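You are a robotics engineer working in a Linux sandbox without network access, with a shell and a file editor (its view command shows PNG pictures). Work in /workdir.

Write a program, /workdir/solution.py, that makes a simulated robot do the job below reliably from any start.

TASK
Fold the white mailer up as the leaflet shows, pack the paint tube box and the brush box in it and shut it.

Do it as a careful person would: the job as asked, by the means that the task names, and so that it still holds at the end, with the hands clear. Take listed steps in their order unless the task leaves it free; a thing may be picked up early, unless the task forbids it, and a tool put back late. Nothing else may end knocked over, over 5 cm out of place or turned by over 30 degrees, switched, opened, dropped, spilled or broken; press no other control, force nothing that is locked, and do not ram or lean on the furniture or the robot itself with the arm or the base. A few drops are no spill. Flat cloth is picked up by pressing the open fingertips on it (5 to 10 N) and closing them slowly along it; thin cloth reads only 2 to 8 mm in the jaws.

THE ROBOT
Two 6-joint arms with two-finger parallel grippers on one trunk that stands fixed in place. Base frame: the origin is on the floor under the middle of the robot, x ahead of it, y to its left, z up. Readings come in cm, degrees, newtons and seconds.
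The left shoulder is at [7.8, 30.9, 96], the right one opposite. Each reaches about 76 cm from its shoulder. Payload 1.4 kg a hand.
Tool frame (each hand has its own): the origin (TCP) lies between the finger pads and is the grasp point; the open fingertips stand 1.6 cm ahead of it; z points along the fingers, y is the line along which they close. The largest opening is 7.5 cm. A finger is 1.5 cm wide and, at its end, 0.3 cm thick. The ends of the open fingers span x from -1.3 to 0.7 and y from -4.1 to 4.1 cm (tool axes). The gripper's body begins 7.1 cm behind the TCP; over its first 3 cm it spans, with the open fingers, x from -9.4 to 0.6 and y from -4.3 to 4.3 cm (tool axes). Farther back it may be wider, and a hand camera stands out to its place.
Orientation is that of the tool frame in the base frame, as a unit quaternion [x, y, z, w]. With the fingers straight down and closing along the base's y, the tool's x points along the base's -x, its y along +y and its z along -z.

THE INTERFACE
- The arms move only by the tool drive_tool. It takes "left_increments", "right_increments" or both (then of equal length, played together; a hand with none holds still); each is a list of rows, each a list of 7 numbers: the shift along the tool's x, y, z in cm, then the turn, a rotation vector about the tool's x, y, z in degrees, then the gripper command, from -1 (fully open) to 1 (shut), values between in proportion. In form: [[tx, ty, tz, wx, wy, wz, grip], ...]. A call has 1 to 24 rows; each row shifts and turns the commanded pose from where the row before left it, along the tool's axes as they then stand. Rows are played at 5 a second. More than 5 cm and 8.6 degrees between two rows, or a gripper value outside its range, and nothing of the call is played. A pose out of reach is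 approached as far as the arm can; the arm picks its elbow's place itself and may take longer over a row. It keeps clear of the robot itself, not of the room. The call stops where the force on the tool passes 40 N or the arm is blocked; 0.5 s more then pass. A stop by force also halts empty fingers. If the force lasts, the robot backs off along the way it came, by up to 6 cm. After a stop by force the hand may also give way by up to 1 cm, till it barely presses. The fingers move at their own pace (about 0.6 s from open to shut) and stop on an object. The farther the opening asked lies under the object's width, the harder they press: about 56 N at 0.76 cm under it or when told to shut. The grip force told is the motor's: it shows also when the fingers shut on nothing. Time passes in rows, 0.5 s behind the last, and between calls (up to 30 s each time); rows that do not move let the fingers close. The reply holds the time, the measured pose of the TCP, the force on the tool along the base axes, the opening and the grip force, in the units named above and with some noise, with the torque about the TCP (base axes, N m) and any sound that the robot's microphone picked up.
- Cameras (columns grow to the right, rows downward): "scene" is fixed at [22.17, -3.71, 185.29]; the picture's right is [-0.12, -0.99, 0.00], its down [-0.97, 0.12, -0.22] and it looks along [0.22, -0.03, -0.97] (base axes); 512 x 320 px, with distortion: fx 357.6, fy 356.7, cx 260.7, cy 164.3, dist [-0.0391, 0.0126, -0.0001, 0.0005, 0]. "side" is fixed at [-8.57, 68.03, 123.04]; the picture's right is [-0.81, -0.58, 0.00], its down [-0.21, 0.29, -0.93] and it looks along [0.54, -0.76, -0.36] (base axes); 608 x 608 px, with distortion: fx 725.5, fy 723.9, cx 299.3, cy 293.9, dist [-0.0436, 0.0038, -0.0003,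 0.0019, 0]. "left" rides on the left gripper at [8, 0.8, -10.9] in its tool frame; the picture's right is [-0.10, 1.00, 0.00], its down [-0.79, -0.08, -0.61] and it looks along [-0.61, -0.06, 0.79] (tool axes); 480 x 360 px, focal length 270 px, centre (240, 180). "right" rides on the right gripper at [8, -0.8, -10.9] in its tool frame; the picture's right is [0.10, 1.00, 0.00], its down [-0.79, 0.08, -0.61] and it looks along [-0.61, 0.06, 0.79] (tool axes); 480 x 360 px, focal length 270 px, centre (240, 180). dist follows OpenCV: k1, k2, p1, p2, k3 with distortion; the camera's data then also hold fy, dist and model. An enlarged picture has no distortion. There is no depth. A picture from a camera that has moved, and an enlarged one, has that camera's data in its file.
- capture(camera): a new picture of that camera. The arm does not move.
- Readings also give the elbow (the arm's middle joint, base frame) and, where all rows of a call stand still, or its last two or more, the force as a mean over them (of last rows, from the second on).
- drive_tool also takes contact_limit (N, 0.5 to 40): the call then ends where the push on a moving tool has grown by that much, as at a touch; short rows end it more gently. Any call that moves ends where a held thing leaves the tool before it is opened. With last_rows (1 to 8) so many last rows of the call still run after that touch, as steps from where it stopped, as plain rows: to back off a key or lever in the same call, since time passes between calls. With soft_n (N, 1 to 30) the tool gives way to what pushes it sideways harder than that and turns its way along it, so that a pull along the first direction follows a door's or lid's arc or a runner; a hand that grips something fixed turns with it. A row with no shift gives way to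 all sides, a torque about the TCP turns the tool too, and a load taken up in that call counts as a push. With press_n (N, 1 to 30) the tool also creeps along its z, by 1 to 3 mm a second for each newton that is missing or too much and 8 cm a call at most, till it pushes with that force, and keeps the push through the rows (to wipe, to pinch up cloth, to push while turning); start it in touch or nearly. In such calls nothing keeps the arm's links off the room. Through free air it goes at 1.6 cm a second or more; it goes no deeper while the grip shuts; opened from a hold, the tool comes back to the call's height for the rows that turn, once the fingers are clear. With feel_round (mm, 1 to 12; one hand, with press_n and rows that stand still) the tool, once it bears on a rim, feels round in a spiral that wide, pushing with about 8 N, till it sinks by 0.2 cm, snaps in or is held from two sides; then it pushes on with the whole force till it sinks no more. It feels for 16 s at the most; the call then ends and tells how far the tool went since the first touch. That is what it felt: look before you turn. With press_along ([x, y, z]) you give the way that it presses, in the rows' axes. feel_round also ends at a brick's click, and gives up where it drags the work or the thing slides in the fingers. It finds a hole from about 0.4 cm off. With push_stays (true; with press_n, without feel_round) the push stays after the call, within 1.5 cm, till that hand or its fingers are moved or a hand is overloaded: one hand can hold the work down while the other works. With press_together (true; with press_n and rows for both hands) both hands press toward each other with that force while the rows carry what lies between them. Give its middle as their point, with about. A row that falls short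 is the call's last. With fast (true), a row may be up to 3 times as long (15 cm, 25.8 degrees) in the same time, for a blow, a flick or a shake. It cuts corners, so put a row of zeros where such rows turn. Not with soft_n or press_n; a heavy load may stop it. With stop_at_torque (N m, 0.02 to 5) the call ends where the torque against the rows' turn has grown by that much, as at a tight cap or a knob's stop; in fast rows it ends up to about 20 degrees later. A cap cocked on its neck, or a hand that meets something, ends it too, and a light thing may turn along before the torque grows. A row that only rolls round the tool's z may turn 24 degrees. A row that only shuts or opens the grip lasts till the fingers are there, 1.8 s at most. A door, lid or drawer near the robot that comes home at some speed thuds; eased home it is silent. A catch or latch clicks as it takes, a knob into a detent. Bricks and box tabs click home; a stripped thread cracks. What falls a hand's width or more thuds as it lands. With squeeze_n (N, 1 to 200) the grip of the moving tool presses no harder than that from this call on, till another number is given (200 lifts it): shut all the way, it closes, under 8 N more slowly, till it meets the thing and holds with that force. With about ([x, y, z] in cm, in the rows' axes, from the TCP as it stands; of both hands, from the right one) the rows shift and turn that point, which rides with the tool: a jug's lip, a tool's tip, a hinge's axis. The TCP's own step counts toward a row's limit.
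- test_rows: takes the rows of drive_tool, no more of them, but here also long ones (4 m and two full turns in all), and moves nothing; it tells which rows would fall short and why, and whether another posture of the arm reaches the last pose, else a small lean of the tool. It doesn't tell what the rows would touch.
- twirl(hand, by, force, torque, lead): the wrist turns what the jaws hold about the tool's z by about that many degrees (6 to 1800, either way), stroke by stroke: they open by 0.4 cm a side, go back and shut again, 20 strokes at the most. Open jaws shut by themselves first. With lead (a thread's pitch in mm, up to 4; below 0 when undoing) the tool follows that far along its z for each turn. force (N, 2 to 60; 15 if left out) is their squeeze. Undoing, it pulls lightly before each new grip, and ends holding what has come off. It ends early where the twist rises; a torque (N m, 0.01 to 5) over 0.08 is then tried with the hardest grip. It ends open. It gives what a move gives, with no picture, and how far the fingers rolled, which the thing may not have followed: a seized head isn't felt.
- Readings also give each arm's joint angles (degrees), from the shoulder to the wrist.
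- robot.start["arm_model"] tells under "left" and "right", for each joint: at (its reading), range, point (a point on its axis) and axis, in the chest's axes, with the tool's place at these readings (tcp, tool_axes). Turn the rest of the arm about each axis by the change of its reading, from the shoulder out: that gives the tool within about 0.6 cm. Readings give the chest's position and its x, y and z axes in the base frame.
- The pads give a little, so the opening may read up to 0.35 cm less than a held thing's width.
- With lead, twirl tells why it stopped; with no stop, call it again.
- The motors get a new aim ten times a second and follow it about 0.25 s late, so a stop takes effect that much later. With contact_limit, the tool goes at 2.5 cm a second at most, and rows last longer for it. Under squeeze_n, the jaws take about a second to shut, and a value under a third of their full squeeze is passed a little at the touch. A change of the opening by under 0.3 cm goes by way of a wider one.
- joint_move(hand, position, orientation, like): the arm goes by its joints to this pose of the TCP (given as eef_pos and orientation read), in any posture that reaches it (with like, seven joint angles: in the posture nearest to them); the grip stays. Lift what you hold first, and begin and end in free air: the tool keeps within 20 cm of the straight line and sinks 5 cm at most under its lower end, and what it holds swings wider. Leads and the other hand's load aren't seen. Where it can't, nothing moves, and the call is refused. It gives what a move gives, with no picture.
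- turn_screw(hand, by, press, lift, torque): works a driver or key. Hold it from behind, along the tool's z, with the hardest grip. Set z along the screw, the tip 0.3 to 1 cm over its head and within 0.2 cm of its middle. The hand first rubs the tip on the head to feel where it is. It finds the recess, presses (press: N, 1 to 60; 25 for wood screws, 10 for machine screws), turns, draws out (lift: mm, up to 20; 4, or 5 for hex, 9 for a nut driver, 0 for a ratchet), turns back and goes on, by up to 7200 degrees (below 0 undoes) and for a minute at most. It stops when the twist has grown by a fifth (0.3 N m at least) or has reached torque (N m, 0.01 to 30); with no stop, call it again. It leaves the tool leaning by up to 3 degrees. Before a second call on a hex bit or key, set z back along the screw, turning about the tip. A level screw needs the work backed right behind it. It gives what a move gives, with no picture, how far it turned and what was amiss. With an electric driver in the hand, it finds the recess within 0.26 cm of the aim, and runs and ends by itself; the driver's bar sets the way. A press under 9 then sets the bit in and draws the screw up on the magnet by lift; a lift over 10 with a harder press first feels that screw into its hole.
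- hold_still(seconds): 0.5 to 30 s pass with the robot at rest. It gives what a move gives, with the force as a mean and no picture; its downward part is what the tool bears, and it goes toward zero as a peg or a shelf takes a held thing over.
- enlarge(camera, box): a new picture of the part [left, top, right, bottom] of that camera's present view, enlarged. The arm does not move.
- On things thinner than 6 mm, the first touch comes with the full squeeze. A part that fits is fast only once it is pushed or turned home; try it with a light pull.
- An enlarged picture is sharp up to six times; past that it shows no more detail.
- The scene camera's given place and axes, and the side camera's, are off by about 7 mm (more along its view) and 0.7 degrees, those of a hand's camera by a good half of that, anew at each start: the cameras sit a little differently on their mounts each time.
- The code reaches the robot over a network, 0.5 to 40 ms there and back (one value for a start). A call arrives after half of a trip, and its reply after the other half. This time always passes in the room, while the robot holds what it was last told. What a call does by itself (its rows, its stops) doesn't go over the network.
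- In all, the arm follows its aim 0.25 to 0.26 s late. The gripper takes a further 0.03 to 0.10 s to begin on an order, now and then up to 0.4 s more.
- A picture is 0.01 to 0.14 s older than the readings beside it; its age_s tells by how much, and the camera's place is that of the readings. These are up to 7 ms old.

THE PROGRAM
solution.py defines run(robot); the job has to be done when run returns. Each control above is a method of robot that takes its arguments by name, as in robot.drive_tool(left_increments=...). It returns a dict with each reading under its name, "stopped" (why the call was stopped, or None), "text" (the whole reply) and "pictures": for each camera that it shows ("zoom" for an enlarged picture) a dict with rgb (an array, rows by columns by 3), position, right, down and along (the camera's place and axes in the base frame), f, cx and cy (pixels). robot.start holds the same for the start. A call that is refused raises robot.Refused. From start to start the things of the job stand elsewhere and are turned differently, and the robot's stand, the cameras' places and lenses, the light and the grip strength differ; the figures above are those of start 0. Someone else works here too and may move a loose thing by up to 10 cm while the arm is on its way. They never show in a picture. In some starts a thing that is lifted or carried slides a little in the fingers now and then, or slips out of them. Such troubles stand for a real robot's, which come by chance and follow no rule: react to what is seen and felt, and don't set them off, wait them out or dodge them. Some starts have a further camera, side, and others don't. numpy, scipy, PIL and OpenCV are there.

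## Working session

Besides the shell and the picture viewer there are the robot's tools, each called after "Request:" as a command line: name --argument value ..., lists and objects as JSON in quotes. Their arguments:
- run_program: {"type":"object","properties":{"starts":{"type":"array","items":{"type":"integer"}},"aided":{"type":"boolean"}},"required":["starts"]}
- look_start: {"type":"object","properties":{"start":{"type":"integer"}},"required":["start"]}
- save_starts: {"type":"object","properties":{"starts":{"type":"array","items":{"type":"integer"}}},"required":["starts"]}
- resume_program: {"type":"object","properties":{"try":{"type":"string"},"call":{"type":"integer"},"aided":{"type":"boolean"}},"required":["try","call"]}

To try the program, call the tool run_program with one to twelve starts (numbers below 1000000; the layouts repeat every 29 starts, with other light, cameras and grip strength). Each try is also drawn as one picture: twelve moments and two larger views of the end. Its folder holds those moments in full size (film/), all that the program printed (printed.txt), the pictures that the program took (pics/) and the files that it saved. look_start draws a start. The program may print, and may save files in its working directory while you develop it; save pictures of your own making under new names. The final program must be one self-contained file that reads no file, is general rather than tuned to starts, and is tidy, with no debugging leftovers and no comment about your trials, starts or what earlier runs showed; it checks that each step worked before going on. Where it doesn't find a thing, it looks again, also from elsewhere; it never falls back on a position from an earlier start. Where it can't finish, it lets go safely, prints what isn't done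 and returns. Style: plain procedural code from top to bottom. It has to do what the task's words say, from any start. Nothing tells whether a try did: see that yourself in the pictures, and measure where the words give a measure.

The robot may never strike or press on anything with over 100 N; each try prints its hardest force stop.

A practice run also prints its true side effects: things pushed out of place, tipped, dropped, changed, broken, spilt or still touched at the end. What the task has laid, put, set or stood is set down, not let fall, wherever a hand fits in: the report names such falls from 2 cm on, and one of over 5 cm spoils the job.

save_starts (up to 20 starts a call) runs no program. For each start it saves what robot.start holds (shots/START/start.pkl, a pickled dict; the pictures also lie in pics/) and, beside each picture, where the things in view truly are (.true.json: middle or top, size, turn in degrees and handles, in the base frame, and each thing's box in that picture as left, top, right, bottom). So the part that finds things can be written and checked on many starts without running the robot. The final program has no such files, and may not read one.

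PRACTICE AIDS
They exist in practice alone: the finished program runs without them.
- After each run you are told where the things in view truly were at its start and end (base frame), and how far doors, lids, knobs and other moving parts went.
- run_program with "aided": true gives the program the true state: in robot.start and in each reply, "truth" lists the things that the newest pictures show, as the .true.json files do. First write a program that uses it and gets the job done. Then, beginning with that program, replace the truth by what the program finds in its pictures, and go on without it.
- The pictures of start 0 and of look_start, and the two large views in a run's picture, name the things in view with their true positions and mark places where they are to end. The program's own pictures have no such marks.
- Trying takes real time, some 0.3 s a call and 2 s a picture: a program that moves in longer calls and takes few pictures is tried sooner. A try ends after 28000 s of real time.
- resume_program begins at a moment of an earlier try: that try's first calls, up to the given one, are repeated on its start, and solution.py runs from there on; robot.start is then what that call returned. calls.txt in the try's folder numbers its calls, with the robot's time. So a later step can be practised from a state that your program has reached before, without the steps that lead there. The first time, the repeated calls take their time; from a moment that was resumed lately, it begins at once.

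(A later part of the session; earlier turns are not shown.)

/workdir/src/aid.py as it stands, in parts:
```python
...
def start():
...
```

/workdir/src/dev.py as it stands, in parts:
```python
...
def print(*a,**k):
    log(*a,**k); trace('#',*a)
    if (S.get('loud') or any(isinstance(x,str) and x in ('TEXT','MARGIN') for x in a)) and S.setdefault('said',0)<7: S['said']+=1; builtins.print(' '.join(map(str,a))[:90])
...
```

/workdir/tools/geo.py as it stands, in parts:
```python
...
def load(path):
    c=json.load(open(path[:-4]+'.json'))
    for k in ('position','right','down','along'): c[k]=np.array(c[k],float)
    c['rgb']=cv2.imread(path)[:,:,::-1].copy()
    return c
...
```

```bash
cd /workdir; sed -n 1,160p src/s8.py; cat src/kin.py
```

```text
def about(t,point,turn,shift=Z3):
    o,Rb=S['box']; c=o+Rb@np.array(point,float); Q=rot(Rb@np.array(turn,float)); return (c+Q@(t[0]-c)+Rb@np.array(shift,float),Q@t[1],*t[2:])
def by(t,*shift): return about(t,Z3,Z3,shift)
def back_off(t,d,g=None): return (t[0]-d*t[1][:,2],t[1],t[2] if g is None else gap(g),Z3)
def polar(side,r,a,v,off=0):
    a=np.radians(a); return np.array([side*(4.4+r*np.cos(a)+off*np.sin(a)),v,.15+r*np.sin(a)-off*np.cos(a)])
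def axes(panel,**ang): return place({**S['ang'],**ang})[panel][0].T
def on(panel,u,v,off=0,**ang):
    R,t=place({**S['ang'],**ang})[panel]; return R@[u,v,off]+t
def retake(h):
    p,R=tob(*now(h)); q,Q=S['grip']; d=np.arctan2(np.cross(Q[:,1],R[:,1])[2],Q[:2,1]@R[:2,1])
    S['grip']=(np.array([q[0] if q[2]>8 else p[0],p[1],q[2]]),rot([0,0,np.degrees(d)])@Q)
def sides():
    s=S['s']; return s,HANDS[::s][0],HANDS[::s][1]
def key(name,h): return name+h[0].upper()
def flank(s,lean,fwd): return ori(-90*s,lean,180)@rot([0,-fwd,0])
def plane(t,a,lean,flip=1):
    l=np.radians(lean); t,a=np.array(t,float),np.array(a,float); return frame(-np.sin(l)*t-np.cos(l)*a,x=flip*(np.cos(l)*t-np.sin(l)*a))
def upw(side,a): a=np.radians(a); return np.array([side*np.cos(a),0,np.sin(a)])
def tangent(side,a,T=1): a=np.radians(a); return T*np.array([-side*np.sin(a),0,np.cos(a)])
def carry(x,y,yaw): S['box']=(np.array([x,y,74.]),rot([0,0,yaw]))
def wait(t): S['last']=S['robot'].hold_still(seconds=t); S['n']+=1
def jaws(h): return S['last'][h+'_finger_gap']
ITEMS={R_:('paint tube box',4.),L_:('brush box',3.)}
def grasp_size(h): return (1.2,ITEMS[h][1]-2.2) if S['item'][h][2] else (ITEMS[h][1],.55)
def item_pose(h,xy,az,lean,g,z=0): return (np.array([*xy,74+grasp_size(h)[1]+z]),ori(az,lean,az+180),g,Z3)
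def fetch(h,lift,lean=None):
    for k in range(3):
        xy,az,_=S['item'][h]; wide=gap(grasp_size(h)[0]+3)
        tilt=lean or next((a for a in range(18,50,3) if min(room(h,*item_pose(h,xy,az,a,0,z)[:2]) for z in (0,8))>2),45)
        go(**{h:item_pose(h,xy,az,tilt,-1,7)},step=3.5,turn=8,squeeze_n=200); seen=find_item(h,'near')
        if np.linalg.norm(seen[0]-xy)<2 and abs(seen[1]-az)<20: break
    xy,az,_=seen; wide=gap(grasp_size(h)[0]+3)
    go(**{h:[item_pose(h,xy,az,tilt,wide,3.5),item_pose(h,xy,az,tilt,wide)]},n=3)
    go(**{h:(None,None,1)},n=5,squeeze_n=25); go(**{h:item_pose(h,xy,az,tilt,1,lift)}); return tilt
def holds(h): return abs(jaws(h)-grasp_size(h)[0])<.4 or S.get('dry')
def lost(h):
    print('TEXT','ITEM LOST',h,jaws(h)); p,R=now(h); go(**{h:(np.array([*p[:2],max(p[2],85)]),R,-1,Z3)},squeeze_n=200); find_item(h,'lost')
def park():
    x0,y0=S['home'][:2]
    for h,y in ((L_,max(y0+34,35)),(R_,-36)):
        spot=np.array([np.clip(x0+14,50,54),y]); find_item(h,'first')
        for k in range(4):
            tilt=fetch(h,3.5)
            if holds(h): go(**{h:item_pose(h,spot,0,tilt,1,3.5)},step=3)
            if holds(h): break
            lost(h)
        else: raise RuntimeError('park')
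        go(**{h:[item_pose(h,spot,0,tilt,1,.6),item_pose(h,spot,0,tilt,1)]},n=3); wide=gap(grasp_size(h)[0]+2.8)
        go(**{h:(None,None,wide)},n=3,squeeze_n=200); go(**{h:item_pose(h,spot,0,tilt,wide,8)}); S['item'][h]=(spot,0,S['item'][h][2]); print('parked',find_item(h,'parked'))
def pad(s,v,w,lean=8,fwd=-3,yaw=15,F=Z3,g=3,U=2.6,grip=None):
    R=rot([0,0,-s*yaw])@ori(-90*s,lean,180)@rot([0,-fwd,0]); return B(np.array([U,v*s,w])-s*R[:,1]*g/2+.6*R[:,0],R,gap(g) if grip is None else grip,F)
def scoop():
    ease=lambda h,*T:min(4,*(room(h,*t[:2]) for t in T)); low=.02
    S['s']=max((1,-1),key=lambda s:ease(HANDS[::s][0],pad(s,19.5,4),pad(s,19,0),pad(s,18.5,1.8,8,30),pad(s,14.8,.6,50,30,0))+.01*s*(S['home'][1]-2)); s,A,Bk=sides()
    fwd={A:-3,Bk:max(range(-15,31,3),key=lambda f:ease(Bk,pad(-s,19.5,4,fwd=f),pad(-s,19,0,fwd=f))-.001*abs(f+3))}
    pads=lambda v,w,inward=0,down=0:{h:pad(t,v,w+.021*max(0,fwd[h]),fwd=fwd[h],F=[0,-inward*t,-down]) for h,t in SIDE.items()}; print('scoop side',s,fwd)
    for k in range(4):
        go(**pads(19.5,4),step=3.5,turn=8); measure('flat')
        go(**pads(19.3,.6)); go(**pads(19.1,low),step=.3,n=2); go(**pads(19.1,low,0,1.5),n=2); show('down')
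        go(**pads(18.55,low,2.5,1),n=4); show('in')
        go(**{A:[pad(s,18.45,1.8,F=[0,-2.5*s,0]),pad(s,18.45,1.8,8,30,15,F=[0,-2.5*s,0]),pad(s,18.45,1.8,50,30,0,F=[0,-2.5*s,0])]},step=.6,turn=8)
        go(**{A:[pad(s,16,1.2,50,30,0,F=[0,-s,0]),pad(s,14.8,.6,50,30,0,F=[0,-s,0])]},step=.6)
        go(**{A:[pad(s,14.8,.6,50,30,0,g=g) for g in (2.4,1.8,1.2,.6)]+[pad(s,14.8,.6,50,30,0,g=.3,grip=1)]},n=2,hold=2); show('scooped',[A])
        go(**{Bk:[pads(19.5,2)[Bk],easy(Bk,pads(16,8)[Bk])]})
        if jaws(A)>.1 or S.get('dry'): break
        go(**{A:[pad(s,14.8,1.5,50,30,0),pad(s,17,6,50,30,0)]}); print('TEXT','SCOOP MISSED')
    else: raise RuntimeError('scoop')
    measure('held',**{key('inner',A):22,key('top',A):16}); S['grip']=tob(*now(A))
def held(g=1): return B(*S['grip'],g,Z3)
def crease():
    s,A,Bk=sides(); x0=S['home'][0]
    carry(max(29.8,min(x0-2,max(38,x0-7.5))),2*s,0); go(**{A:by(held(),0,0,.2)})
    path=[about(held(),[4.4,0,0],[0,b,0],[0,0,-.3*b/45]) for b in np.linspace(0,45,5)]
    go(**{A:path},hold=8); go(**{A:path[::-1]}); go(**{Bk:B([-1.8,-7*s,8],ori(90*s,40,-90*s),gap(4),Z3)}); measure('down','back',back=11)
    go(**{Bk:[B([-1.8,-6*s,3]),B([-1.8,-6*s,.8])]}); go(**{Bk:B([-1.8,-6*s,.25],F=[0,0,-10])},n=4)
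    t=by(held(gap(3)),0,0,.5); go(**{A:t},n=3); go(**{A:[by(t,0,5.5*s,.3),by(t,0,6*s,6)]}); S['ang'].update({key('inner',A):11,key('top',A):5})
def lifter(s,a,r,v,g,lean=50,fwd=0,T=0,drop=0,grip=None):
    z=flank(s,lean,fwd)[:,2]; R=frame(z,y=-s*tangent(1,a))
    off=.15+(6.73-v)*.83*np.cos(np.radians(a))+drop
    return B(polar(1,r,a,v*s,off)-s*R[:,1]*g/2,R,gap(g) if grip is None else grip,tangent(1,a,T))
def lid_up():
    s,A,Bk=sides(); S['ang']['back']=14
    at=lambda a,g,T=0,drop=0:lifter(s,a,14.7,5.3,g,50,15*max(0,1-(a-10)/40),T,drop)
    for k in range(3):
        a=S['ang']['back']-4; go(**{A:by(at(a,5),0,7*s,6)}); measure('free','back'); a=max(10,S['ang']['back']-4)
        go(**{A:[by(at(a,5,0,.3),0,5*s,0),at(a,5,0,.3)]})
        go(**{A:[at(b,max(3,5-.07*(b-a)),1.5) for b in np.linspace(a,88,10)]})
        go(**{A:[lifter(s,90,13,4,3,52,0,1.5),lifter(s,90,11.2,1.5,3,55,0,1.5)]},step=.7)
        go(**{A:[lifter(s,90,11.2,1.5,g,55,0,1.5) for g in (2,1)]+[lifter(s,90,11.2,1.5,.3,55,0,1.5,0,1)]},n=2,hold=2); show('gripped',[A])
        if jaws(A)>.1 or S.get('dry'): break
        go(**{A:[lifter(s,60,11.2,1.5,1,55),lifter(s,40,12,14,1,55)]}); S['ang']['back']=42; print('TEXT','LID MISSED')
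    else: raise RuntimeError('lid')
    S['grip']=(np.array([4.4,tipb(A)[1],tipb(A)[2]]),tob(*S[A]['aim'])[1])
    if S['box'][0][0]<36:
        go(**{A:lid_at(62,62)}); go(**{Bk:B([-1.8,-6*s,1.6],F=Z3)},n=3); carry(36.5,2*s,0)
        go(**{A:lid_at(62,62,z=.3),Bk:B([-1.8,-6*s,1.6])},step=1.5); go(**{A:lid_at(62,62),Bk:B([-1.8,-6*s,.25],F=[0,0,-10])},n=5); go(**{A:lid_at(90,90,[-1.5,0,0])})
    S['holder']=A; measure('gripped',back=88)
def lid_at(wall,lid,F=Z3,z=0):
    t=about(B(*S['grip'],1,F),[4.4,0,5.02],[0,90-lid,0]); return by(t,*(polar(1,4.87,wall,0)-[4.4,0,5.02-z]))
def hold_down(wall=88,lid=88,N=14,side=0): return lid_at(wall,lid,[-N*np.cos(np.radians(wall)),-side*S['s'],-N])
def regrip():
    s,A,Bk=sides(); t=(*now(A),gap(3.5),Z3)
    for k in range(3):
        go(**{A:(None,None,None,Z3)},n=2)
        if jaws(A)>.1 or S.get('dry'): go(**{A:t},n=3)
        else: go(**{A:[back_off(t,7,0),back_off(t,7,6)]}); print('TEXT','LID LOST')
        S['holder']=None; measure('regrip','back','lid'); l=np.clip(S['ang']['back']+S['ang']['lid'],70,105); w=S['ang']['back']
        S['grip']=(np.array([4.4,1.5*s,11.2]),tob(*lifter(s,90,11.2,1.5,0,55)[:2])[1]); t=lid_at(w,l)
        go(**{A:(*t[:2],None,Z3)},n=3); go(**{A:[(*t[:2],gap(1.5),Z3),t]},n=2,hold=1); S['holder']=A
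        if jaws(A)>.1 or S.get('dry'): return
    raise RuntimeError('regrip')
def slid():
    A=sides()[1]; d=tipb(A)[2]-tob(S[A]['aim'][0])[2]
    if (jaws(A)<.1 or abs(d)>.8) and not S.get('dry'): print('TEXT','SLID',d,jaws(A)); return True
def station(s,least=38.5): carry(max(np.clip(S['home'][0]+8,least,42),S['home'][0]-5.5),9*s,10*s)
def zfold():
    s,A,Bk=sides()
    go(**{A:lid_at(90,90,[-2,0,-7])},n=3); go(**{Bk:[B([-1.8,-6*s,1],F=Z3),B([-3,-12*s,8]),B([-2,-20*s,14],ori(90*s,40,-90*s),-1)]})
    for a,l in ((110,105),(130,120),(150,128),(168,130)):
        go(**{A:lid_at(a,l,tangent(1,a,3+(a-110)*.06)-(6-(a-110)*.08)*upw(1,a))},n=5)
    go(**{A:(None,None,None,S[A]['F']+[0,0,-2.5])},n=3); show('fold',[A]); wait(30); look('fold',A)
    go(**{A:[lid_at(130,110),lid_at(95,92)]},n=3); go(**{A:lid_at(90,90,z=1.5)})
    station(s); go(**{A:[lid_at(90,90,z=1.5),lid_at(88,88)],Bk:B([-2,-18*s,11],ori(90*s,42,-90*s))}); S['ang'].update(back=85,lid=0); regrip()
def front_at(s,a,g,off=0,r=3,grip=None):
    return B(polar(-1,r,a,3*s)+off*tangent(-1,a),plane([0,s,0],upw(-1,a),42),gap(g) if grip is None else grip,Z3)
def front():
    s,A,Bk=sides(); s=-s
    for k in range(4):
        w=np.clip(S['ang']['back']-5,70,84); l=w-6
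        t=front_at(s,45,6,1.5); go(**{A:[lid_at(88,88),lid_at(w,l,z=3.3)],Bk:[by(t,0,14*s,8),by(t,0,12*s,.5)]})
        go(**{Bk:t},step=1.3); look('entered',Bk)
        go(**{A:[lid_at(w,l,z=z) for z in (2,1,0)]+[hold_down(N=3)],Bk:[front_at(s,45,5,1),front_at(s,45,3.5,.4),front_at(s,45,1.5),front_at(s,45,.3,grip=1)]},n=3,hold=3); show('front')
        if not slid() and (jaws(Bk)>.1 or S.get('dry')): break
        t=front_at(s,45,4); go(**{Bk:[t,by(t,-1,12*s,1),by(t,0,14*s,8)]}); print('TEXT','FRONT MISSED'); regrip()
    else: raise RuntimeError('front')
    go(**{A:hold_down(),Bk:[front_at(s,a,.3,grip=1) for a in (55,65,75,85,95,100)]})
    go(**{Bk:[front_at(s,75,.3,grip=1),front_at(s,65,3),front_at(s,65,3,0,8)]},n=3); measure('creased','front','back',front=41,back=82)
def shove(s,a,T=0):
    p=polar(-1,4.87,a,3*s,.5)-1.1*upw(-1,78) if a<78 else polar(-1,3.9,a,3*s,.4)
    return B(p,plane([0,s,0],upw(-1,78),32),1,tangent(-1,max(a-8,85),T))
def over():
    s,A,Bk=sides(); s=-s; a=S['ang']['front']; t=shove(s,a); T=4
    go(**{A:hold_down(),Bk:[by(t,-1.2,0,4),by(t,-1.2,0,0)]})
    go(**{Bk:[shove(s,a,3) for a in np.linspace(a,90,4)]},n=2); aim=90; trail=''
    for k in range(12):
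        p=tipb(Bk); a=np.degrees(np.arctan2(p[2]-.15,-4.4-p[0]))%360+6; T=np.clip(T+.1*(aim-a),2,12); trail+='(%.0f r%.1f T%.0f)'%(a,np.hypot(p[2]-.15,p[0]+4.4),T)
        if a>143 or T>9.5: break
        aim=min(a+15,154); go(**{Bk:shove(s,aim,T)},n=2)
    print(trail); wait(10); look('over',A)
    go(**{Bk:[shove(s,130,3),shove(s,100,1),shove(s,70),by(shove(s,70),0,3*s,5)]},n=3); measure('front','front','back',front=86,back=88,fearL=-10,fearR=-10)
def wrap(h,o,t,n,a,lean,flip,push=1.2,lead=0,low=0,r=2.6,pinch=2):
    o,t,n,a=[np.array(x,float) for x in (o,t,n,a)]; R=plane(t,a,lean,flip)
    def P(T,N,g,f=0,fade=0,back=0,grip=None): return B(o+T*t+(N-g/2)*n-back*R[:,2]-fade*low*a,rot(np.cross(n,a)*lead*fade)@R,gap(g) if grip is None else grip,f*unit(T*n-N*t))
    go(**{h:[P(r,-2,0,0,1,6),P(r,-2,0,0,1)]},turn=8)
    go(**{h:[P(T,N,0,push,1) for T,N in ((r,-.3),(.9*r,.43*r),(.6*r,.78*r))]},n=2)
    go(**{h:[P(1.3,2.2,.55*min(j,8),push,max(0,1-j/8),0,gap(.55*(j-1))) for j in range(1,10)]})
    for T,N,g in ((1.3,2.2,4.4),(.4,2.5,3.8),(-.8,2.6,2.8)):
        if T<1: go(**{h:P(T,N,g,push)},n=3)
        push=np.clip(push+servo(h,a,.4,2)@unit(T*n-N*t),.5,4.5)
LIM=np.array([[-148,173],[-88,118],[2,175],[-88,88],[2,178],[-118,118]],float)
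def ik(h,p,R):
    s=1 if h=='left' else -1
    W=np.asarray(p,float)-4.45*R[:,0]-16.62*R[:,2]-[6,30*s,96]
    yaw=np.arctan2(W[1],W[0]); e=np.array([np.cos(yaw),np.sin(yaw),0]); n=np.array([-e[1],e[0],0])
    z=R[:,2]; a=np.arctan2(z@e,z[2])%(2*np.pi); d=np.sin(a)*e+[0,0,np.cos(a)]
    r,hh=(W-7.4*d)@e-2.0,(W-7.4*d)[2]
    L=np.hypot(r,hh); c=(L*L-26.4**2-25.22**2)/(2*26.4*25.22)
    el=np.arccos(np.clip(c,-1,1))
    q2=np.arctan2(r,hh)-np.arctan2(25.22*np.sin(el),26.4+25.22*np.cos(el))
    q4=np.degrees(el)+13.77; q2=np.degrees(q2)
    x0=np.cross(n,d); q7=np.degrees(np.arctan2(R[:,0]@np.cross(z,x0),R[:,0]@x0))
    q=np.array([-s*np.degrees(yaw),q2,q4,np.degrees(a)-q2-q4,90+s*np.degrees(np.arcsin(z@n)),-s*q7])
    m=min((q-LIM[:,0]).min(),(LIM[:,1]-q).min(),(51.62-L)*10)
    return q,m
def fk(h,q):
    s=1 if h=='left' else -1
    yaw=np.radians(-s*q[0]); e=np.array([np.cos(yaw),np.sin(yaw),0]); n=np.array([-e[1],e[0],0])
    way=lambda a:np.sin(np.radians(a))*e+[0,0,np.cos(np.radians(a))]
    d=way(q[1]+q[2]+q[3]); W=np.array([6,30*s,96])+2*e+26.4*way(q[1])+25.22*way(q[1]+q[2]-13.77)+7.4*d
    b=np.radians(s*(q[4]-90)); z=np.cos(b)*d+np.sin(b)*n
    x=rot(-s*q[5]*z)@np.cross(n,d); R=np.stack([x,np.cross(z,x),z],1)
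    return W+4.45*x+16.62*z,R
```

```bash
cd /workdir; sed -n 160,312p src/s8.py; cat tools/dv.py; cat l.sh c.sh; ls runs/060_start0
```

```text
        push=np.clip(push+servo(h,a,.4,2)@unit(T*n-N*t),.5,4.5)
    go(**{h:[P(-1.7,2.6,2.7,.6*push),P(-2.6,2.5,2.55),P(-2.6,1.6,1.7),P(-2.6,.8,.9),P(-2.6,.6,.6,grip=1)]},n=2,hold=pinch); show('pinched',[h])
    ok=jaws(h)>.33 or S.get('dry')
    go(**{h:[P(-2.6,1.7,1.7),P(-2.6,2.7,2.7),P(-.6,2.9,2.9),P(1,2.8,3.3),P(3,2.6,4.4,0,0,5)]},n=2)
    return ok
def ear(h,side):
    s=SIDE[h]; name=key('fear' if side<0 else 'bear',h)
    for k in range(3):
        wall=S['ang']['front' if side<0 else 'back']
        ok=wrap(h,polar(side,2.5,wall,8*s),[0,s,0],tangent(side,wall),upw(side,wall),*((48,1,1.6,18,1,2.9) if side<0 else (42,-1,1.1)))
        measure(name,name,'front','back',**{name:92 if ok else 20})
        if S['ang'][name]>75: return
        print('TEXT','EAR MISSED')
    raise RuntimeError('ear')
def fear():
    s,A,Bk=sides(); go(**{A:hold_down()}); ear(Bk,-1)
def bear():
    s,A,Bk=sides(); go(**{A:hold_down(88,84),Bk:[B([-2,-18*s,12]),B([2,-18*s,10],flank(-s,45,0))]},turn=8); S['ang']['back']=88; ear(Bk,1)
def roller(s,v,w,lean,g,F=Z3,grip=None,fwd=39,u=.2):
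    R=flank(s,lean,fwd); return B(np.array([u,v*s,w])+s*R[:,1]*g/2,R,gap(g) if grip is None else grip,F)
def roll(h):
    s=SIDE[h]; tilt=-3 if S['grip'][0][2]>8 else 0; arc=lambda a,r=8.3:(8.3+r*np.cos(np.radians(a))+.45*np.sin(np.radians(a)),.15+r*np.sin(np.radians(a))-.45*np.cos(np.radians(a)))
    go(**{h:[roller(s,*arc(a),l,0,fwd=f) for a,l,f in ((15,50,15),(30,48,20),(45,42,26),(60,35,33),(75,25,38),(90,18,39))]},n=2)
    go(**{h:[roller(s,v,w,l,g,F) for v,w,l,g,F in ((7.4,8.1,18,2,[0,-2*s,0]),(5.8,7.3,18,4,[0,-1.5*s,-1]),(4.7,5.6,18,5.1,[0,0,-2]))]},n=3)
    go(**{h:[roller(s,4.6,4,12,4.9,[0,0,-2.5]),roller(s,5.1,2.3,0,4.1,[0,.5*s,-1])]},n=3)
    for k,(squeeze,push) in enumerate(((8,10),(8,14),(5,10),(12,18),(8,14),(4,10))):
        r=go(**{h:[roller(s,6.3,2.3,tilt,2.5),roller(s,7.1,2.4,tilt/3,1.5),roller(s,7.5,2.5,2,.95,grip=1)]},n=3,hold=2,squeeze_n=200); show('pinched',[h])
        if k==0 and jaws(h)<.55 and not S.get('dry'):
            go(**{h:[roller(s,6.3,2.5,0,3),roller(s,6.3,8,10,3),roller(s,14,9,35,1,fwd=25)]},n=3); return False
        if jaws(h)<1.15 and 'click' not in r:
            o,Rb=S['box']; S['box']=(o+Rb@[0,tipb(h)[1]-7.95*s,0],Rb); retake(S['holder'])
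            r=go(**{h:[roller(s,7.5,1.5,0,.95,[0,0,-push],grip=1)]},n=4,hold=2,squeeze_n=squeeze); show('dragged',[h])
        w=tipb(h)[2]; r+=go(**{h:roller(s,7.5,min(w,2.5),0,.95,grip=1)},n=3)
        if 'click' in r or S.get('dry'): break
        look('unclicked',h); print('TEXT','NO CLICK',jaws(h))
        r=go(**{h:[roller(s,6.9,w,0,1.9),roller(s,6.3,2.3,tilt,3)]},n=3,hold=10,squeeze_n=200); look('opened',h)
        if 'click' in r: break
    else: raise RuntimeError('click')
    S['ang'].update({key('outer',h):90,key('top',h):82,key('inner',h):98,key('fear',h):90,key('bear',h):90}); return True
def side(raised,lowered):
    s,A,Bk=sides(); s=-s; under=lambda v,w=.7:roller(s,v,w,50,0,fwd=15)
    for k in range(3):
        go(**{A:raised(),Bk:[under(20.5,8),under(20.5)]},turn=8)
        go(**{Bk:under(16.6)},step=1); go(**{A:lowered()[0]},hold=1)
        if slid() and S['grip'][0][2]>8: regrip()
        go(**{A:lowered()[-1]},n=3); measure('under','front','back',**{key('outer',Bk):5,key('top',Bk):5,key('inner',Bk):8 if S['ang'].get(key('inner',Bk)) else 4}); go(**{A:lowered()[-1]},n=2)
        if roll(Bk): return
        print('TEXT','SIDE MISSED')
    raise RuntimeError('side')
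def side1(): side(lambda:[lid_at(88,88),about(lid_at(80,76,z=2.7),[0,0,2.7],[-4*S['s'],0,0])],lambda:[hold_down(88,88,3),hold_down(89,88,16,1)])
def wall_at(z=0,N=0,side=0): return by(B(*S['grip'],1,[0,-side*S['s'],-N]),0,0,z)
def swap():
    s,A,Bk=sides()
    go(**{Bk:[roller(-s,7.1,2,0,1.8),roller(-s,7.1,1.8,2,1.8,fwd=48,u=1.3),roller(-s,7.5,1.8,3,.95,grip=1,fwd=48,u=1.3)]},n=3,hold=4,squeeze_n=30)
    t=lid_at(88,88); go(**{A:t},n=2); go(**{A:(None,None,gap(3))},n=2); go(**{A:[back_off(t,10,3),B([-2,19*s,12],plane([0,s,0],[0,0,1],48))]}); S['holder']=None; measure('swapped','front','back')
    S['s']=-s; s,A,Bk=sides(); S['grip']=(tipb(A),tob(*S[A]['aim'])[1]); S['holder']=A
    go(**{A:wall_at(1.2)}); station(s,41); go(**{A:[wall_at(1.2),wall_at(0,8)],Bk:B([-2,-19*s,12])}); measure('station2')
def ears2():
    s,A,Bk=sides(); ear(Bk,-1); go(**{Bk:[B([-2,-18*s,12]),B([2,-18*s,10],flank(-s,45,0))]},turn=8); ear(Bk,1)
def side2(): side(lambda:about(wall_at(2.2),[0,7.5*S['s'],2.2],[-1.5*S['s'],0,0]),lambda:[wall_at(0,3),wall_at(0,13,1.5)])
def pack():
    s,A,Bk=sides()
    go(**{Bk:[roller(-s,7.1,1.8,0,1.8),roller(-s,7.1,8,0,1.8),roller(-s,20,12,15,3)]},n=3,squeeze_n=200)
    go(**{A:wall_at(1)}); carry(max(40,S['home'][0]-6),0,0); go(**{A:[wall_at(1),wall_at(0,1)]}); t=wall_at(); t=(*t[:2],gap(1.9),Z3)
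    S['holder']=None; go(**{A:t},n=3,squeeze_n=200); go(**{A:[by(t,0,0,7),roller(s,20,12,15,3)]}); measure('tray')
    for h,u,tilt in ((L_,1.5,8),(R_,-1.3,0)):
        s=SIDE[h]
        def at(v,z,g=1,F=Z3): w=grasp_size(h)[1]+.3+z; return B([u-np.sin(np.radians(tilt))*w*.5,v*s,w],rot([0,-tilt,0])@ori(-90*s,24,90*s),g,F)
        for k in range(4):
            fetch(h,4,24)
            if holds(h): go(**{h:[at(22,4.5),at(15,7.5),at(0,7.5)]},step=3,turn=8)
            if holds(h): break
            lost(h)
        else: raise RuntimeError('pack')
        measure('carried'+h[0]); wide=gap(grasp_size(h)[0]+.8); v=0 if S.get('dry') else s*(tipb(h)[1]-tob(np.array(thing(ITEMS[h][0])['centre']))[1]); print('in hand',v)
        go(**{h:[at(v,6),at(v,.6)]},step=1.5); go(**{h:at(v,0,1,[0,0,-1.5])},n=3); show('set',[h])
        go(**{h:at(v,.1,wide)},n=4,squeeze_n=200); go(**{h:[at(v,7,wide),at(16,9,wide)]},step=2)
    measure('packed'); print([(t['name'],tob(np.array(t['centre'])),t.get('tilt')) for t in S['tr'] if t['name'].endswith('box')])
def top_grip(h,g,F=Z3,grip=None):
    s=SIDE[h]; return B(on('lid',16.3,1*s),plane([0,s,0],axes('lid')[0],32),gap(g) if grip is None else grip,F)
def wings():
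    S['ang']['lid']=3
    for h,other in ((R_,L_),(L_,R_)):
        s=SIDE[h]; name=key('wing',h); ready=B([5,17*s,14],plane([0,s,0],[0,0,1],62),1,Z3)
        go(**{other:[by(top_grip(other,5),0,-8*s,8),back_off(top_grip(other,5),7)],h:ready},turn=8); measure('lid','lid','back')
        go(**{other:top_grip(other,5)}); go(**{other:[top_grip(other,2),top_grip(other,.3,Z3,1)]},n=3,hold=1)
        go(**{other:top_grip(other,.3,[0,1.5*s,-11],1)},n=2); show('top',[other])
        for k in range(3):
            measure('held','lid','back',name); along,across,normal=axes('lid')
            measure(name,name,'lid',**{name:98 if wrap(h,on('lid',13.6,7.27*s),[0,s,0],normal,along,65,1,1.8) else 20})
            if S['ang'][name]>86: break
            print('TEXT','WING MISSED')
        else: raise RuntimeError('wing')
        go(**{other:top_grip(other,.3,Z3,1)},n=2)
        if h==L_: carry(max(40.5,S['home'][0]-7.5),7,-7); go(**{h:rim(h,9,9),other:top_grip(other,.3,Z3,1)},step=1)
        go(**{other:[top_grip(other,4),back_off(top_grip(other,4),8)]},n=3)
def rim(h,out=0,up=0,N=0,g=1.1):
    s=SIDE[h]; return roller(s,7.85+out-(g-1.1)/2,5.2+up,35,g,[0,0,-N],fwd=20,u=-1)
def tuck_grip(h,lid,tuck,g=None,N=0):
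    s=SIDE[h]; return B(on('tuck',20,2*s,lid=lid,tuck=tuck),plane([0,s,0],axes('tuck',lid=lid,tuck=tuck)[0],42),1 if g is None else gap(g),[0,0,-N])
def tuck():
    A,Bk=L_,R_
    go(**{A:rim(A,3,3),Bk:back_off(tuck_grip(Bk,3,0,5),5)},turn=8); measure('rim','lid','back','wingL','wingR')
    l=S['ang']['lid']; go(**{A:[rim(A,1.5,.4),rim(A,0,.4),rim(A,0,0,9)],Bk:tuck_grip(Bk,l,0,5)},n=3); show('rim',[A])
    go(**{Bk:[tuck_grip(Bk,l,0,2),tuck_grip(Bk,l,0)]},n=3,hold=1); show('tuck',[Bk])
    go(**{Bk:[tuck_grip(Bk,l,t,None,N) for l,t,N in ((-6,25,1),(-15,50,3),(-24,75,4),(-32,100,5),(-33,112,5.5))]},n=2,hold=2); show('bent',[Bk]); look('bent',A)
    go(**{Bk:[tuck_grip(Bk,-10,80,None,2),tuck_grip(Bk,28,52),tuck_grip(Bk,11,54)]},n=3); t=tuck_grip(Bk,11,54,3)
    go(**{Bk:[t,back_off(t,6),by(back_off(t,6),0,-3,3)]},n=3); measure('bent','lid','tuck','back',lid=10,tuck=54)
def series(T): return {h:[t[h] for t in T] for h in T[0]}
def astride(h,p,b,g,F=Z3,lean=50):
    b=np.radians(b); R=plane([0,SIDE[h],0],[-np.sin(b),0,np.cos(b)],lean)
    return B(np.array(p,float)+g/2*np.array([np.cos(b),0,np.sin(b)])-.6*R[:,0],R,gap(g) if g else 1,F)
def fork(lid,tuck,r2=2,N=0,T=0,loose=0):
    p=on('tuck',20.6,3,-.15-loose,lid=lid,tuck=tuck); d=on('lid',17.8-r2,3,-.15-loose,lid=lid)-p; along,_,normal=axes('lid',lid=lid)
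    return astride(R_,p,max(-42,np.degrees(np.arctan2(d[2],d[0]))),np.linalg.norm(d),T*normal-N*along,54)
def forked():
    p,R=tob(*now(R_)); y=R[:,1]*np.sign(R[0,1]+R[2,1]*.5)*jaws(R_)/2; p=p+.6*R[:,0]; slope=lambda d:np.degrees(np.arctan2(-d[0],d[2])+.15/np.hypot(d[0],d[2]))
    a=slope(p+y-on('lid',9.3,0)); lid=a+90-S['ang']['back']; return lid,(slope(p-y-on('lid',17.8,0,lid=lid))-a)%360
def press(lid,b,g,F=Z3): return astride(R_,on('lid',15.8,2.5,-.15,lid=lid)-g*upw(1,b),b,g,F,54)
def backstop(off=0,F=0): return B(on('back',9.3,4.6)+[.55+off,0,-.9],rot([0,0,-6])@plane([0,1,0],upw(1,86),40,-1),1,[-F,0,0])
def close():
    A,Bk=L_,R_
    for k in range(3):
        l,t=S['ang']['lid'],S['ang']['tuck']
        if k==0:
            T=fork(l+3,t,1.2,0,0,.8); go(**{Bk:[by(T,-.5,-3,3.5),T]},turn=8); T=fork(l+6,t,1.3,.5); S['ang']['back']=91
            go(**{Bk:[T,fork(19,70,1.7,2.2),fork(25,85,2,3.7)]},n=3); show('knee %s'%np.array(forked()),[Bk]); look('knee',A)
            go(**{A:rim(A,0,.2,0,2.2)},n=3); aim=25
            go(**{A:[rim(A,1.8,1.6,0,2.2),by(backstop(2),-1.5,10,3),by(backstop(2),0,5,1)]},turn=8); measure('knee',lid=20,tuck=95); go(**{A:[backstop(1.5),backstop(.3)]})
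        else:
            T=fork(l,t,2,0,0,.8); go(**{A:[by(backstop(2),0,5,1),backstop(1.5),backstop(.3)],Bk:[by(T,-.5,-3,3.5),T]},turn=8); aim=l-3
            go(**{A:backstop(),Bk:[fork(l,t,2,1),fork(aim,max(t,72),2,2.5,-1),fork(aim,max(t,88),2,4,-1.5)]},n=3); show('knee %s'%np.array(forked()),[Bk]); look('knee',A)
        N,T=4.4,.8-1.5*(k>0)
        for i in range(10):
            l,t=forked()
            if S.get('dry'): l,t=aim,112
            if aim>71 and t>100: break
            T=np.clip(T+.1*np.clip(aim-l-2,-12,10),-2,4); N=np.clip(N+.06*np.clip(114-t,-15,12),3,8); aim=l+(13 if t>100 or i==0 else 3)
            if aim>67: aim=73
            go(**{A:backstop(.1),Bk:fork(aim,104 if i else 98,2,N,T)},n=3)
            show('fork aim %.0f N %.1f T %.1f %s'%(aim,N,T,np.array(forked())),[Bk]); look('closing',A)
        go(**{Bk:[press(73,25,3.3,[2,0,-4.5]),press(76,4,3.8,[1,0,-5]),press(80,0,5.6,[0,0,-5])]},n=3); look('handed',A)
        go(**{Bk:press(91,0,5.6,[0,0,-8])},n=4,hold=2); show('closed'); measure('closed','lid','front',lid=91,tuck=89)
        if S['ang']['lid']>88:
            go(**{A:backstop(.1),Bk:[press(91,0,6.2,[0,0,-7]),press(91,18,6.2,[0,0,-7])]},n=3)
            go(**{A:[backstop(),backstop(0,2),backstop(0,4.5)],Bk:[press(91,20,4.6,[1,0,-7]),press(91,22,3.5,[3,0,-7]),press(91,24,2.8,[5,0,-7])]},n=3,hold=2); show('squared'); look('squared',*HANDS); wait(12)
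        T=press(91,0,5.6); go(**{A:[backstop(.1),backstop(1.5),by(backstop(2),0,8,8)],Bk:[press(91,14,5.6,[0,0,-4]),press(91,0,5.6,[0,0,-2]),by(T,0,0,1)]},n=3)
        go(**{Bk:[by(T,0,-1,6),by(T,0,-8,9)]},n=3); wait(10)
        measure('shut','lid','front','back','tuck')
        if S['ang']['lid']>86 or S.get('dry'): break
        print('TEXT','NOT SHUT')
    wait(30); look('end','scene',*HANDS)
STAGES=[start,park,scoop,crease,lid_up,zfold,front,over,fear,bear,side1,swap,ears2,side2,pack,wings,tuck,close]
exec(open('/workdir/tools/geo.py').read())
exec(open('/workdir/src/aid.py').read().split('def packed')[0])
def ld(path):
    D=pickle.load(open(path,'rb'))
    for c in list(D['C'].values())+([D['scene']] if 'scene' in D else []): c['rgb']=cv2.imdecode(c['rgb'],1)
    for h in HANDS: S[h]=dict(D['hands'][h])
    t=[t for t in D['truth'] if t['name']=='white mailer']
    D['tbox']=(np.array([*t[0]['centre'][:2],74]),rot([0,0,t[0]['yaw']+90])) if t else D['box']
    D['tang']=dict(D['ang'],**{NAMES[t['name'][13:]]:t['now'] for t in D['truth'] if t['name'][13:] in NAMES and 'now' in t})
    return D
if __name__=='__main__':
    ims=[]
    for a in sys.argv[2:]:
        run,tag=a.split(':'); D=ld(sorted(glob.glob(f'/workdir/runs/{run}/d*{tag}*.pkl'))[0])
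        for n,c in D['C'].items():
            c=seat(c) if 'hand' in c else c
            im=draw(cam_in(c,*D['tbox']),D['tang'],1); ims.append(cv2.resize(im,(480,int(480*im.shape[0]/im.shape[1]))))
    save(sys.argv[1],ims,3)
#!/bin/bash
# l.sh RUN_start FROM TO : log between stages, shortened
sed -n "/== $2 /,/== ${3:-zzz} /p" runs/$1/log.txt | grep -v "out of reach\|no way" | sed -E "s/ (L|R)(${4:-in|top|out|be|fe})=[-0-9]+//g; s/tuck flap/tuck/; s/ 74\.[12]//" | cut -c1-${5:-150}
#!/bin/bash
# c.sh RUN lines starts... : first closing attempt, short
r=$1; n=$2; shift; shift
for s in $@; do echo "=== $s"; ./l.sh ${r}_start$s tuck zzz "in|top|out|be|fe" 200| sed -E 's/ [LR]wing=[0-9]*//g; s/back=9[12] //; s/ t0$//; s/ r tip \[[^]]*\]//; s/ +/ /g' | grep -v "l tip\|^== \|STOP" | awk '/^[0-9]+ (fork|knee \[)/{printf "%s | ",$0;next}{print}' | head -$n; done
calls.txt
ck_bear.pkl
ck_close.pkl
ck_crease.pkl
ck_ears2.pkl
ck_fear.pkl
ck_front.pkl
ck_lid_up.pkl
ck_over.pkl
ck_pack.pkl
ck_park.pkl
ck_scoop.pkl
ck_side1.pkl
ck_side2.pkl
ck_start.pkl
ck_swap.pkl
ck_tuck.pkl
ck_wings.pkl
ck_zfold.pkl
d003_start.pkl
d011_calib.pkl
d014_item_near.pkl
d022_item_parked.pkl
d024_item_near.pkl
d032_item_parked.pkl
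d035_flat.pkl
d046_held.pkl
d053_down.pkl
d061_free.pkl
d068_gripped.pkl
d085_regrip.pkl
d096_creased.pkl
d111_front.pkl
d124_fearL.pkl
d135_bearL.pkl
d142_under.pkl
d156_swapped.pkl
d161_station2.pkl
d172_fearR.pkl
d183_bearR.pkl
d190_under.pkl
d205_tray.pkl
d208_item_near.pkl
d214_carriedl.pkl
d221_item_near.pkl
d227_carriedr.pkl
d234_packed.pkl
d238_lid.pkl
d244_held.pkl
d256_wingR.pkl
d262_lid.pkl
d268_held.pkl
d279_wingL.pkl
d286_rim.pkl
d295_bent.pkl
d303_knee.pkl
d322_closed.pkl
d333_shut.pkl
film
film.png
log.txt
pics
printed.txt
solution.py
trace.txt
```

```bash
cd /workdir; cat tools/geo.py | head -60; cat tools/mont.py; python3 - <<'E'
import cv2,numpy as np,pickle
ims=[]
for i in range(20):
    s=pickle.load(open(f'shots/{i}/start.pkl','rb')); ims.append(s['pictures']['scene']['rgb'][...,::-1])
    if i<2: print(s['pictures'].keys(), {k:v for k,v in s['pictures']['scene'].items() if k!='rgb'})
M=np.vstack([np.hstack(ims[i*3:i*3+3]) for i in range(4)]); cv2.imwrite('v/a.png',M)
E
```

```text
import json,glob,sys,os
for f in ('lib1','kin','vis0'): exec(open(f'/workdir/src/{f}.py').read())
from scipy.spatial import ConvexHull
def load(path):
    c=json.load(open(path[:-4]+'.json'))
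    for k in ('position','right','down','along'): c[k]=np.array(c[k],float)
    c['rgb']=cv2.imread(path)[:,:,::-1].copy()
    return c
def save(name,ims,cols=2):
    if not isinstance(ims,list): ims=[ims]
    h=max(i.shape[0] for i in ims); w=max(i.shape[1] for i in ims); cols=min(cols,len(ims))
    M=np.full((h*((len(ims)+cols-1)//cols),w*cols,3),255,np.uint8)
    for k,i in enumerate(ims): M[k//cols*h:k//cols*h+i.shape[0],k%cols*w:k%cols*w+i.shape[1]]=i
    cv2.imwrite('/workdir/v/'+name+'.png',M[:,:,::-1])
def boxv(x,y,z): return np.array([[a,b,c] for a in x for b in y for c in z],float)
def cyl(a,b,r,n=10):
    a,b=np.array(a,float),np.array(b,float); F=frame(b-a,x=[.3,.5,.8]); t=np.arange(n)*2*np.pi/n
    ring=r*(np.cos(t)[:,None]*F[:,0]+np.sin(t)[:,None]*F[:,1]); return np.vstack([a+ring,b+ring])
def hand_parts(h,g):
    P={}
    lev=[(1.45,-.6,.25),(-.85,-2.6,.5),(-4,-5.5,1.5),(-6,-9.4,2.),(-7.1,-9.4,2.)]
    for s in (1,-1):
        for i,(a,b) in enumerate(zip(lev,lev[1:])):
            P['f%+d_%d'%(s,i)]=np.array([[x,s*(g/2+y),z] for z,x0,t in (a,b) for x in (x0,.6) for y in (0,t)])
    P['body']=boxv((-9.4,.6),(-4.3,4.3),(-10.1,-7.1))
    P['motor']=cyl((-4.45,0,-10.1),(-4.45,0,-19),3.2)
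    s=SIDE[h]; ax=frame([-.61,-.06*s,.79],y=[-.1*s,1,0]); cam=np.array([8,.8*s,-10.9])
    P['cam']=boxv((-1.4,1.4),(-1.4,1.4),(-2.8,0))@ax.T+cam
    P['boom']=cyl((-2,0,-13),cam-1.4*ax[:,2],.6,6)
    return P
def arm_parts(h,p,R):
    q,m=ik(h,p,R); s=SIDE[h]; yaw=np.radians(-s*q[0]); e=np.array([np.cos(yaw),np.sin(yaw),0])
    way=lambda a:np.sin(np.radians(a))*e+[0,0,np.cos(np.radians(a))]
    A=np.array([6,30*s,96])+2*e; E=A+26.4*way(q[1]); V=E+25.22*way(q[1]+q[2]-13.77); W=V+7.4*way(q[1]+q[2]+q[3])
    return {'upper':cyl(A,E,3.2),'fore':cyl(E,V,3.2),'wrist':cyl(V,W,3.5),'block':cyl(W,W+10.5*way(q[1]+q[2]+q[3]-90),3.2)}
def parts(h,p,R,g,arm=True):
    P={k:p+v@R.T for k,v in hand_parts(h,g).items()}
    if arm: P.update(arm_parts(h,p,R))
    return P
def wire(im,c,P,col,up=1):
    for v in P.values():
        if ((v-c['position'])@c['along']).min()<1: continue
        q=proj(c,v)*up; cv2.polylines(im,[cv2.convexHull(q.astype(np.float32)).astype(np.int32)],True,col,1,cv2.LINE_AA)
    return im
from functools import lru_cache
def surf(v,step=.6):
    H=ConvexHull(v); out=[v]
    for t in H.simplices:
        a,b,c=v[t]; n=int(max(np.linalg.norm(b-a),np.linalg.norm(c-a),np.linalg.norm(c-b))/step)+1
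        i,j=np.mgrid[:n+1,:n+1]; k=i+j<=n; out.append(a+i[k,None]/n*(b-a)+j[k,None]/n*(c-a))
    p=np.vstack(out); return p[np.unique(np.round(p/(step*.7)),axis=0,return_index=True)[1]]
@lru_cache(None)
def hand_geo(h,g):
    P=hand_parts(h,g); pts=[np.vstack([v,surf(v,.25 if k.endswith('_0') else .45 if k[0]=='f' else .8)]) for k,v in P.items()]
    return np.vstack(pts),np.concatenate([[k]*len(p) for k,p in zip(P,pts)]),{k:np.unique(ConvexHull(v).equations.round(5),axis=0) for k,v in P.items()}
def seg_of(h,p,R):
    q,m=ik(h,p,R); s=SIDE[h]; yaw=np.radians(-s*q[0]); e=np.array([np.cos(yaw),np.sin(yaw),0])
    way=lambda a:np.sin(np.radians(a))*e+[0,0,np.cos(np.radians(a))]
    A=np.array([6,30*s,96])+2*e; E=A+26.4*way(q[1]); V=E+25.22*way(q[1]+q[2]-13.77); d=way(q[1]+q[2]+q[3]); W=V+7.4*d
    out=way(q[1]+q[2]+q[3]-90)
import sys
from PIL import Image, ImageDraw
def mont(files,out,cols=3,scale=1.0,label=True):
    ims=[Image.open(f).convert('RGB') for f in files]
    ims=[i.resize((int(i.width*scale),int(i.height*scale)),Image.LANCZOS) for i in ims]
    w=max(i.width for i in ims);h=max(i.height for i in ims)
    rows=(len(ims)+cols-1)//cols
    M=Image.new('RGB',(w*cols,h*rows))
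    for k,i in enumerate(ims):
        M.paste(i,((k%cols)*w,(k//cols)*h))
        if label:
            d=ImageDraw.Draw(M); t='/'.join(files[k].replace('/pics','').split('/')[-2:])[:-4]
            d.rectangle([(k%cols)*w,(k//cols)*h,(k%cols)*w+6*len(t)+4,(k//cols)*h+12],fill=(0,0,0))
            d.text(((k%cols)*w+2,(k//cols)*h),t,fill=(255,255,0))
    M.save(out)
if __name__=='__main__':
    mont(sys.argv[4:],sys.argv[1],int(sys.argv[2]),float(sys.argv[3]))
dict_keys(['scene', 'right', 'left', 'side']) {'position': array([ 22.17,  -3.71, 185.29]), 'right': array([-0.1237, -0.9923,  0.    ]), 'down': array([-0.9672,  0.1206, -0.2238]), 'along': array([ 0.2221, -0.0277, -0.9746]), 'f': 357.6, 'cx': 260.7, 'cy': 164.3, 'fy': 356.7, 'dist': array([-0.0391,  0.0126, -0.0001,  0.0005,  0.    ]), 'model': 'radial', 'age_s': 0.089}
dict_keys(['scene', 'right', 'left', 'side']) {'position': array([  9.02,  16.88, 180.55]), 'right': array([-0.5516, -0.8341,  0.    ]), 'down': array([-0.7495,  0.4956, -0.4389]), 'along': array([ 0.3661, -0.2421, -0.8985]), 'f': 420.6, 'cx': 260.7, 'cy': 164.3, 'fy': 419.5, 'dist': array([-0.0391,  0.0126, -0.0001,  0.0005,  0.    ]), 'model': 'radial', 'age_s': 0.057}
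```

View /workdir/v/a.png

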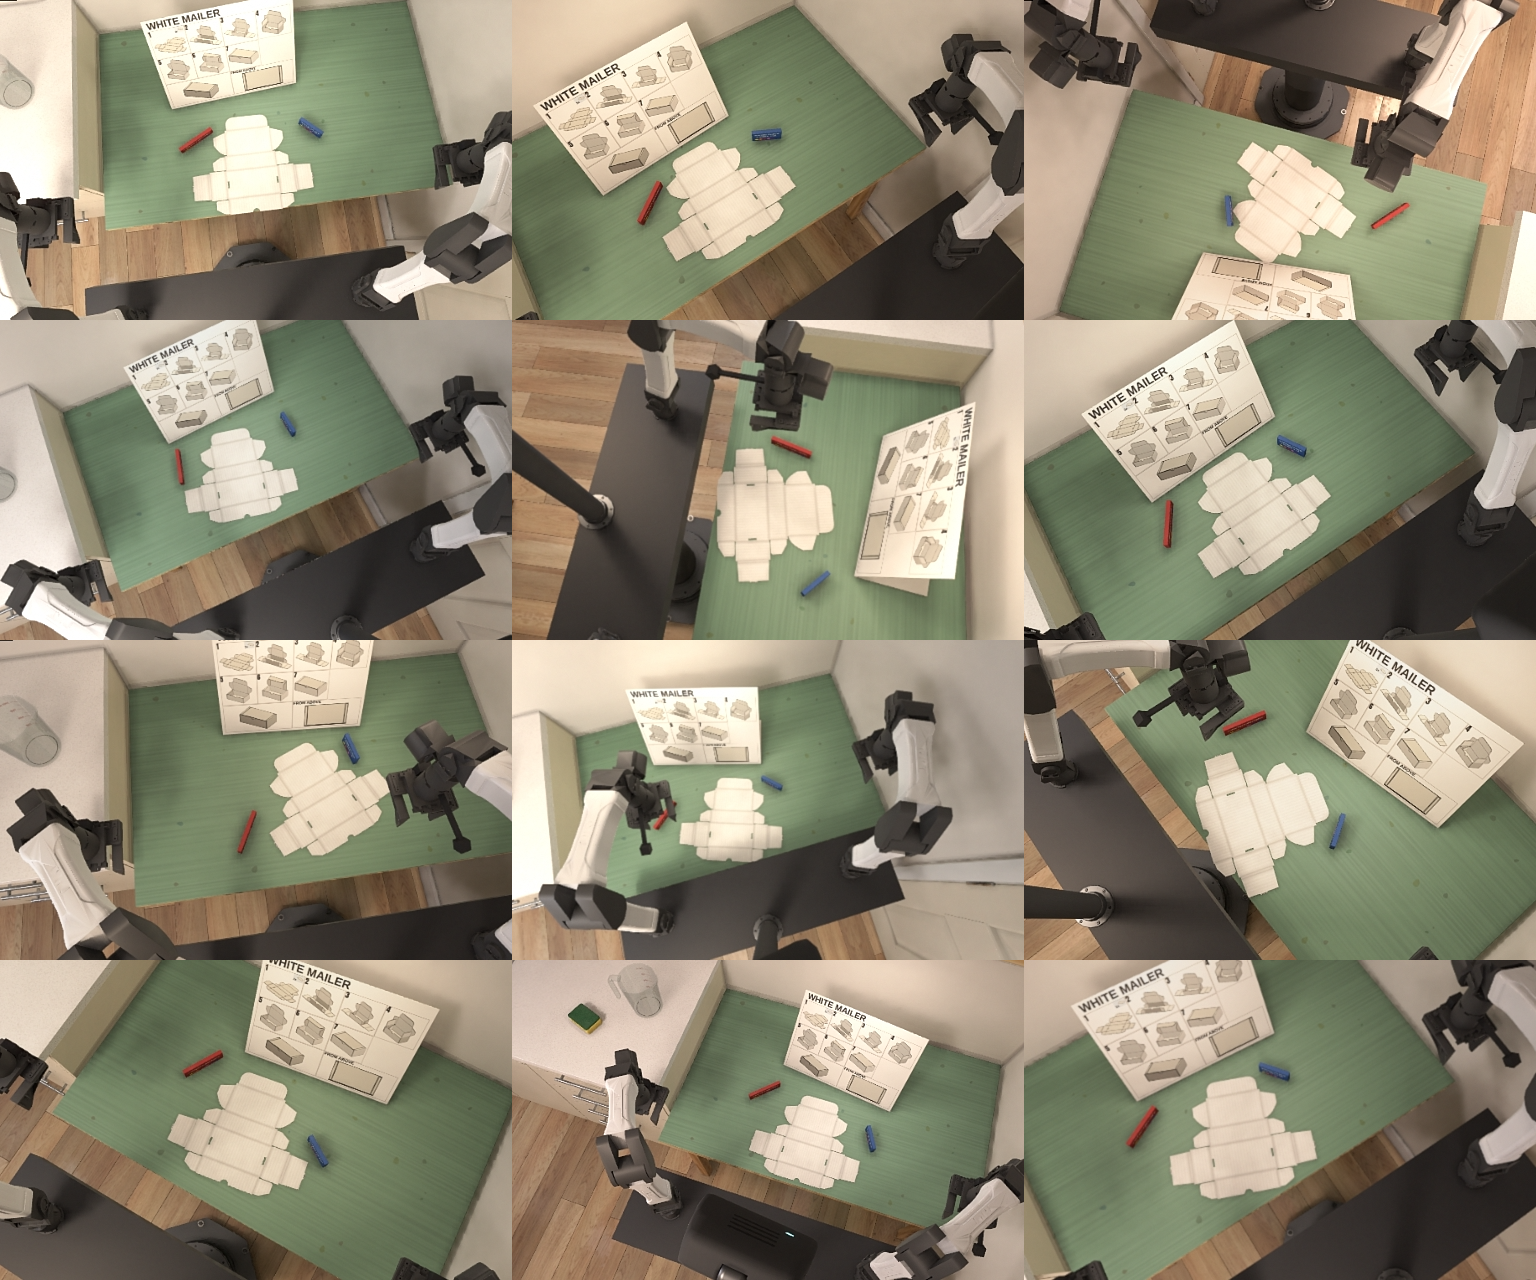

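```bash
cd /workdir; python3 tools/dv.py a 060_start7:flat 060_start7:held 060_start7:down 060_start7:free; python3 tools/dv.py b 060_start7:gripped 060_start7:regrip 060_start7:creased 060_start7:_front
```

```text
(no output)
```

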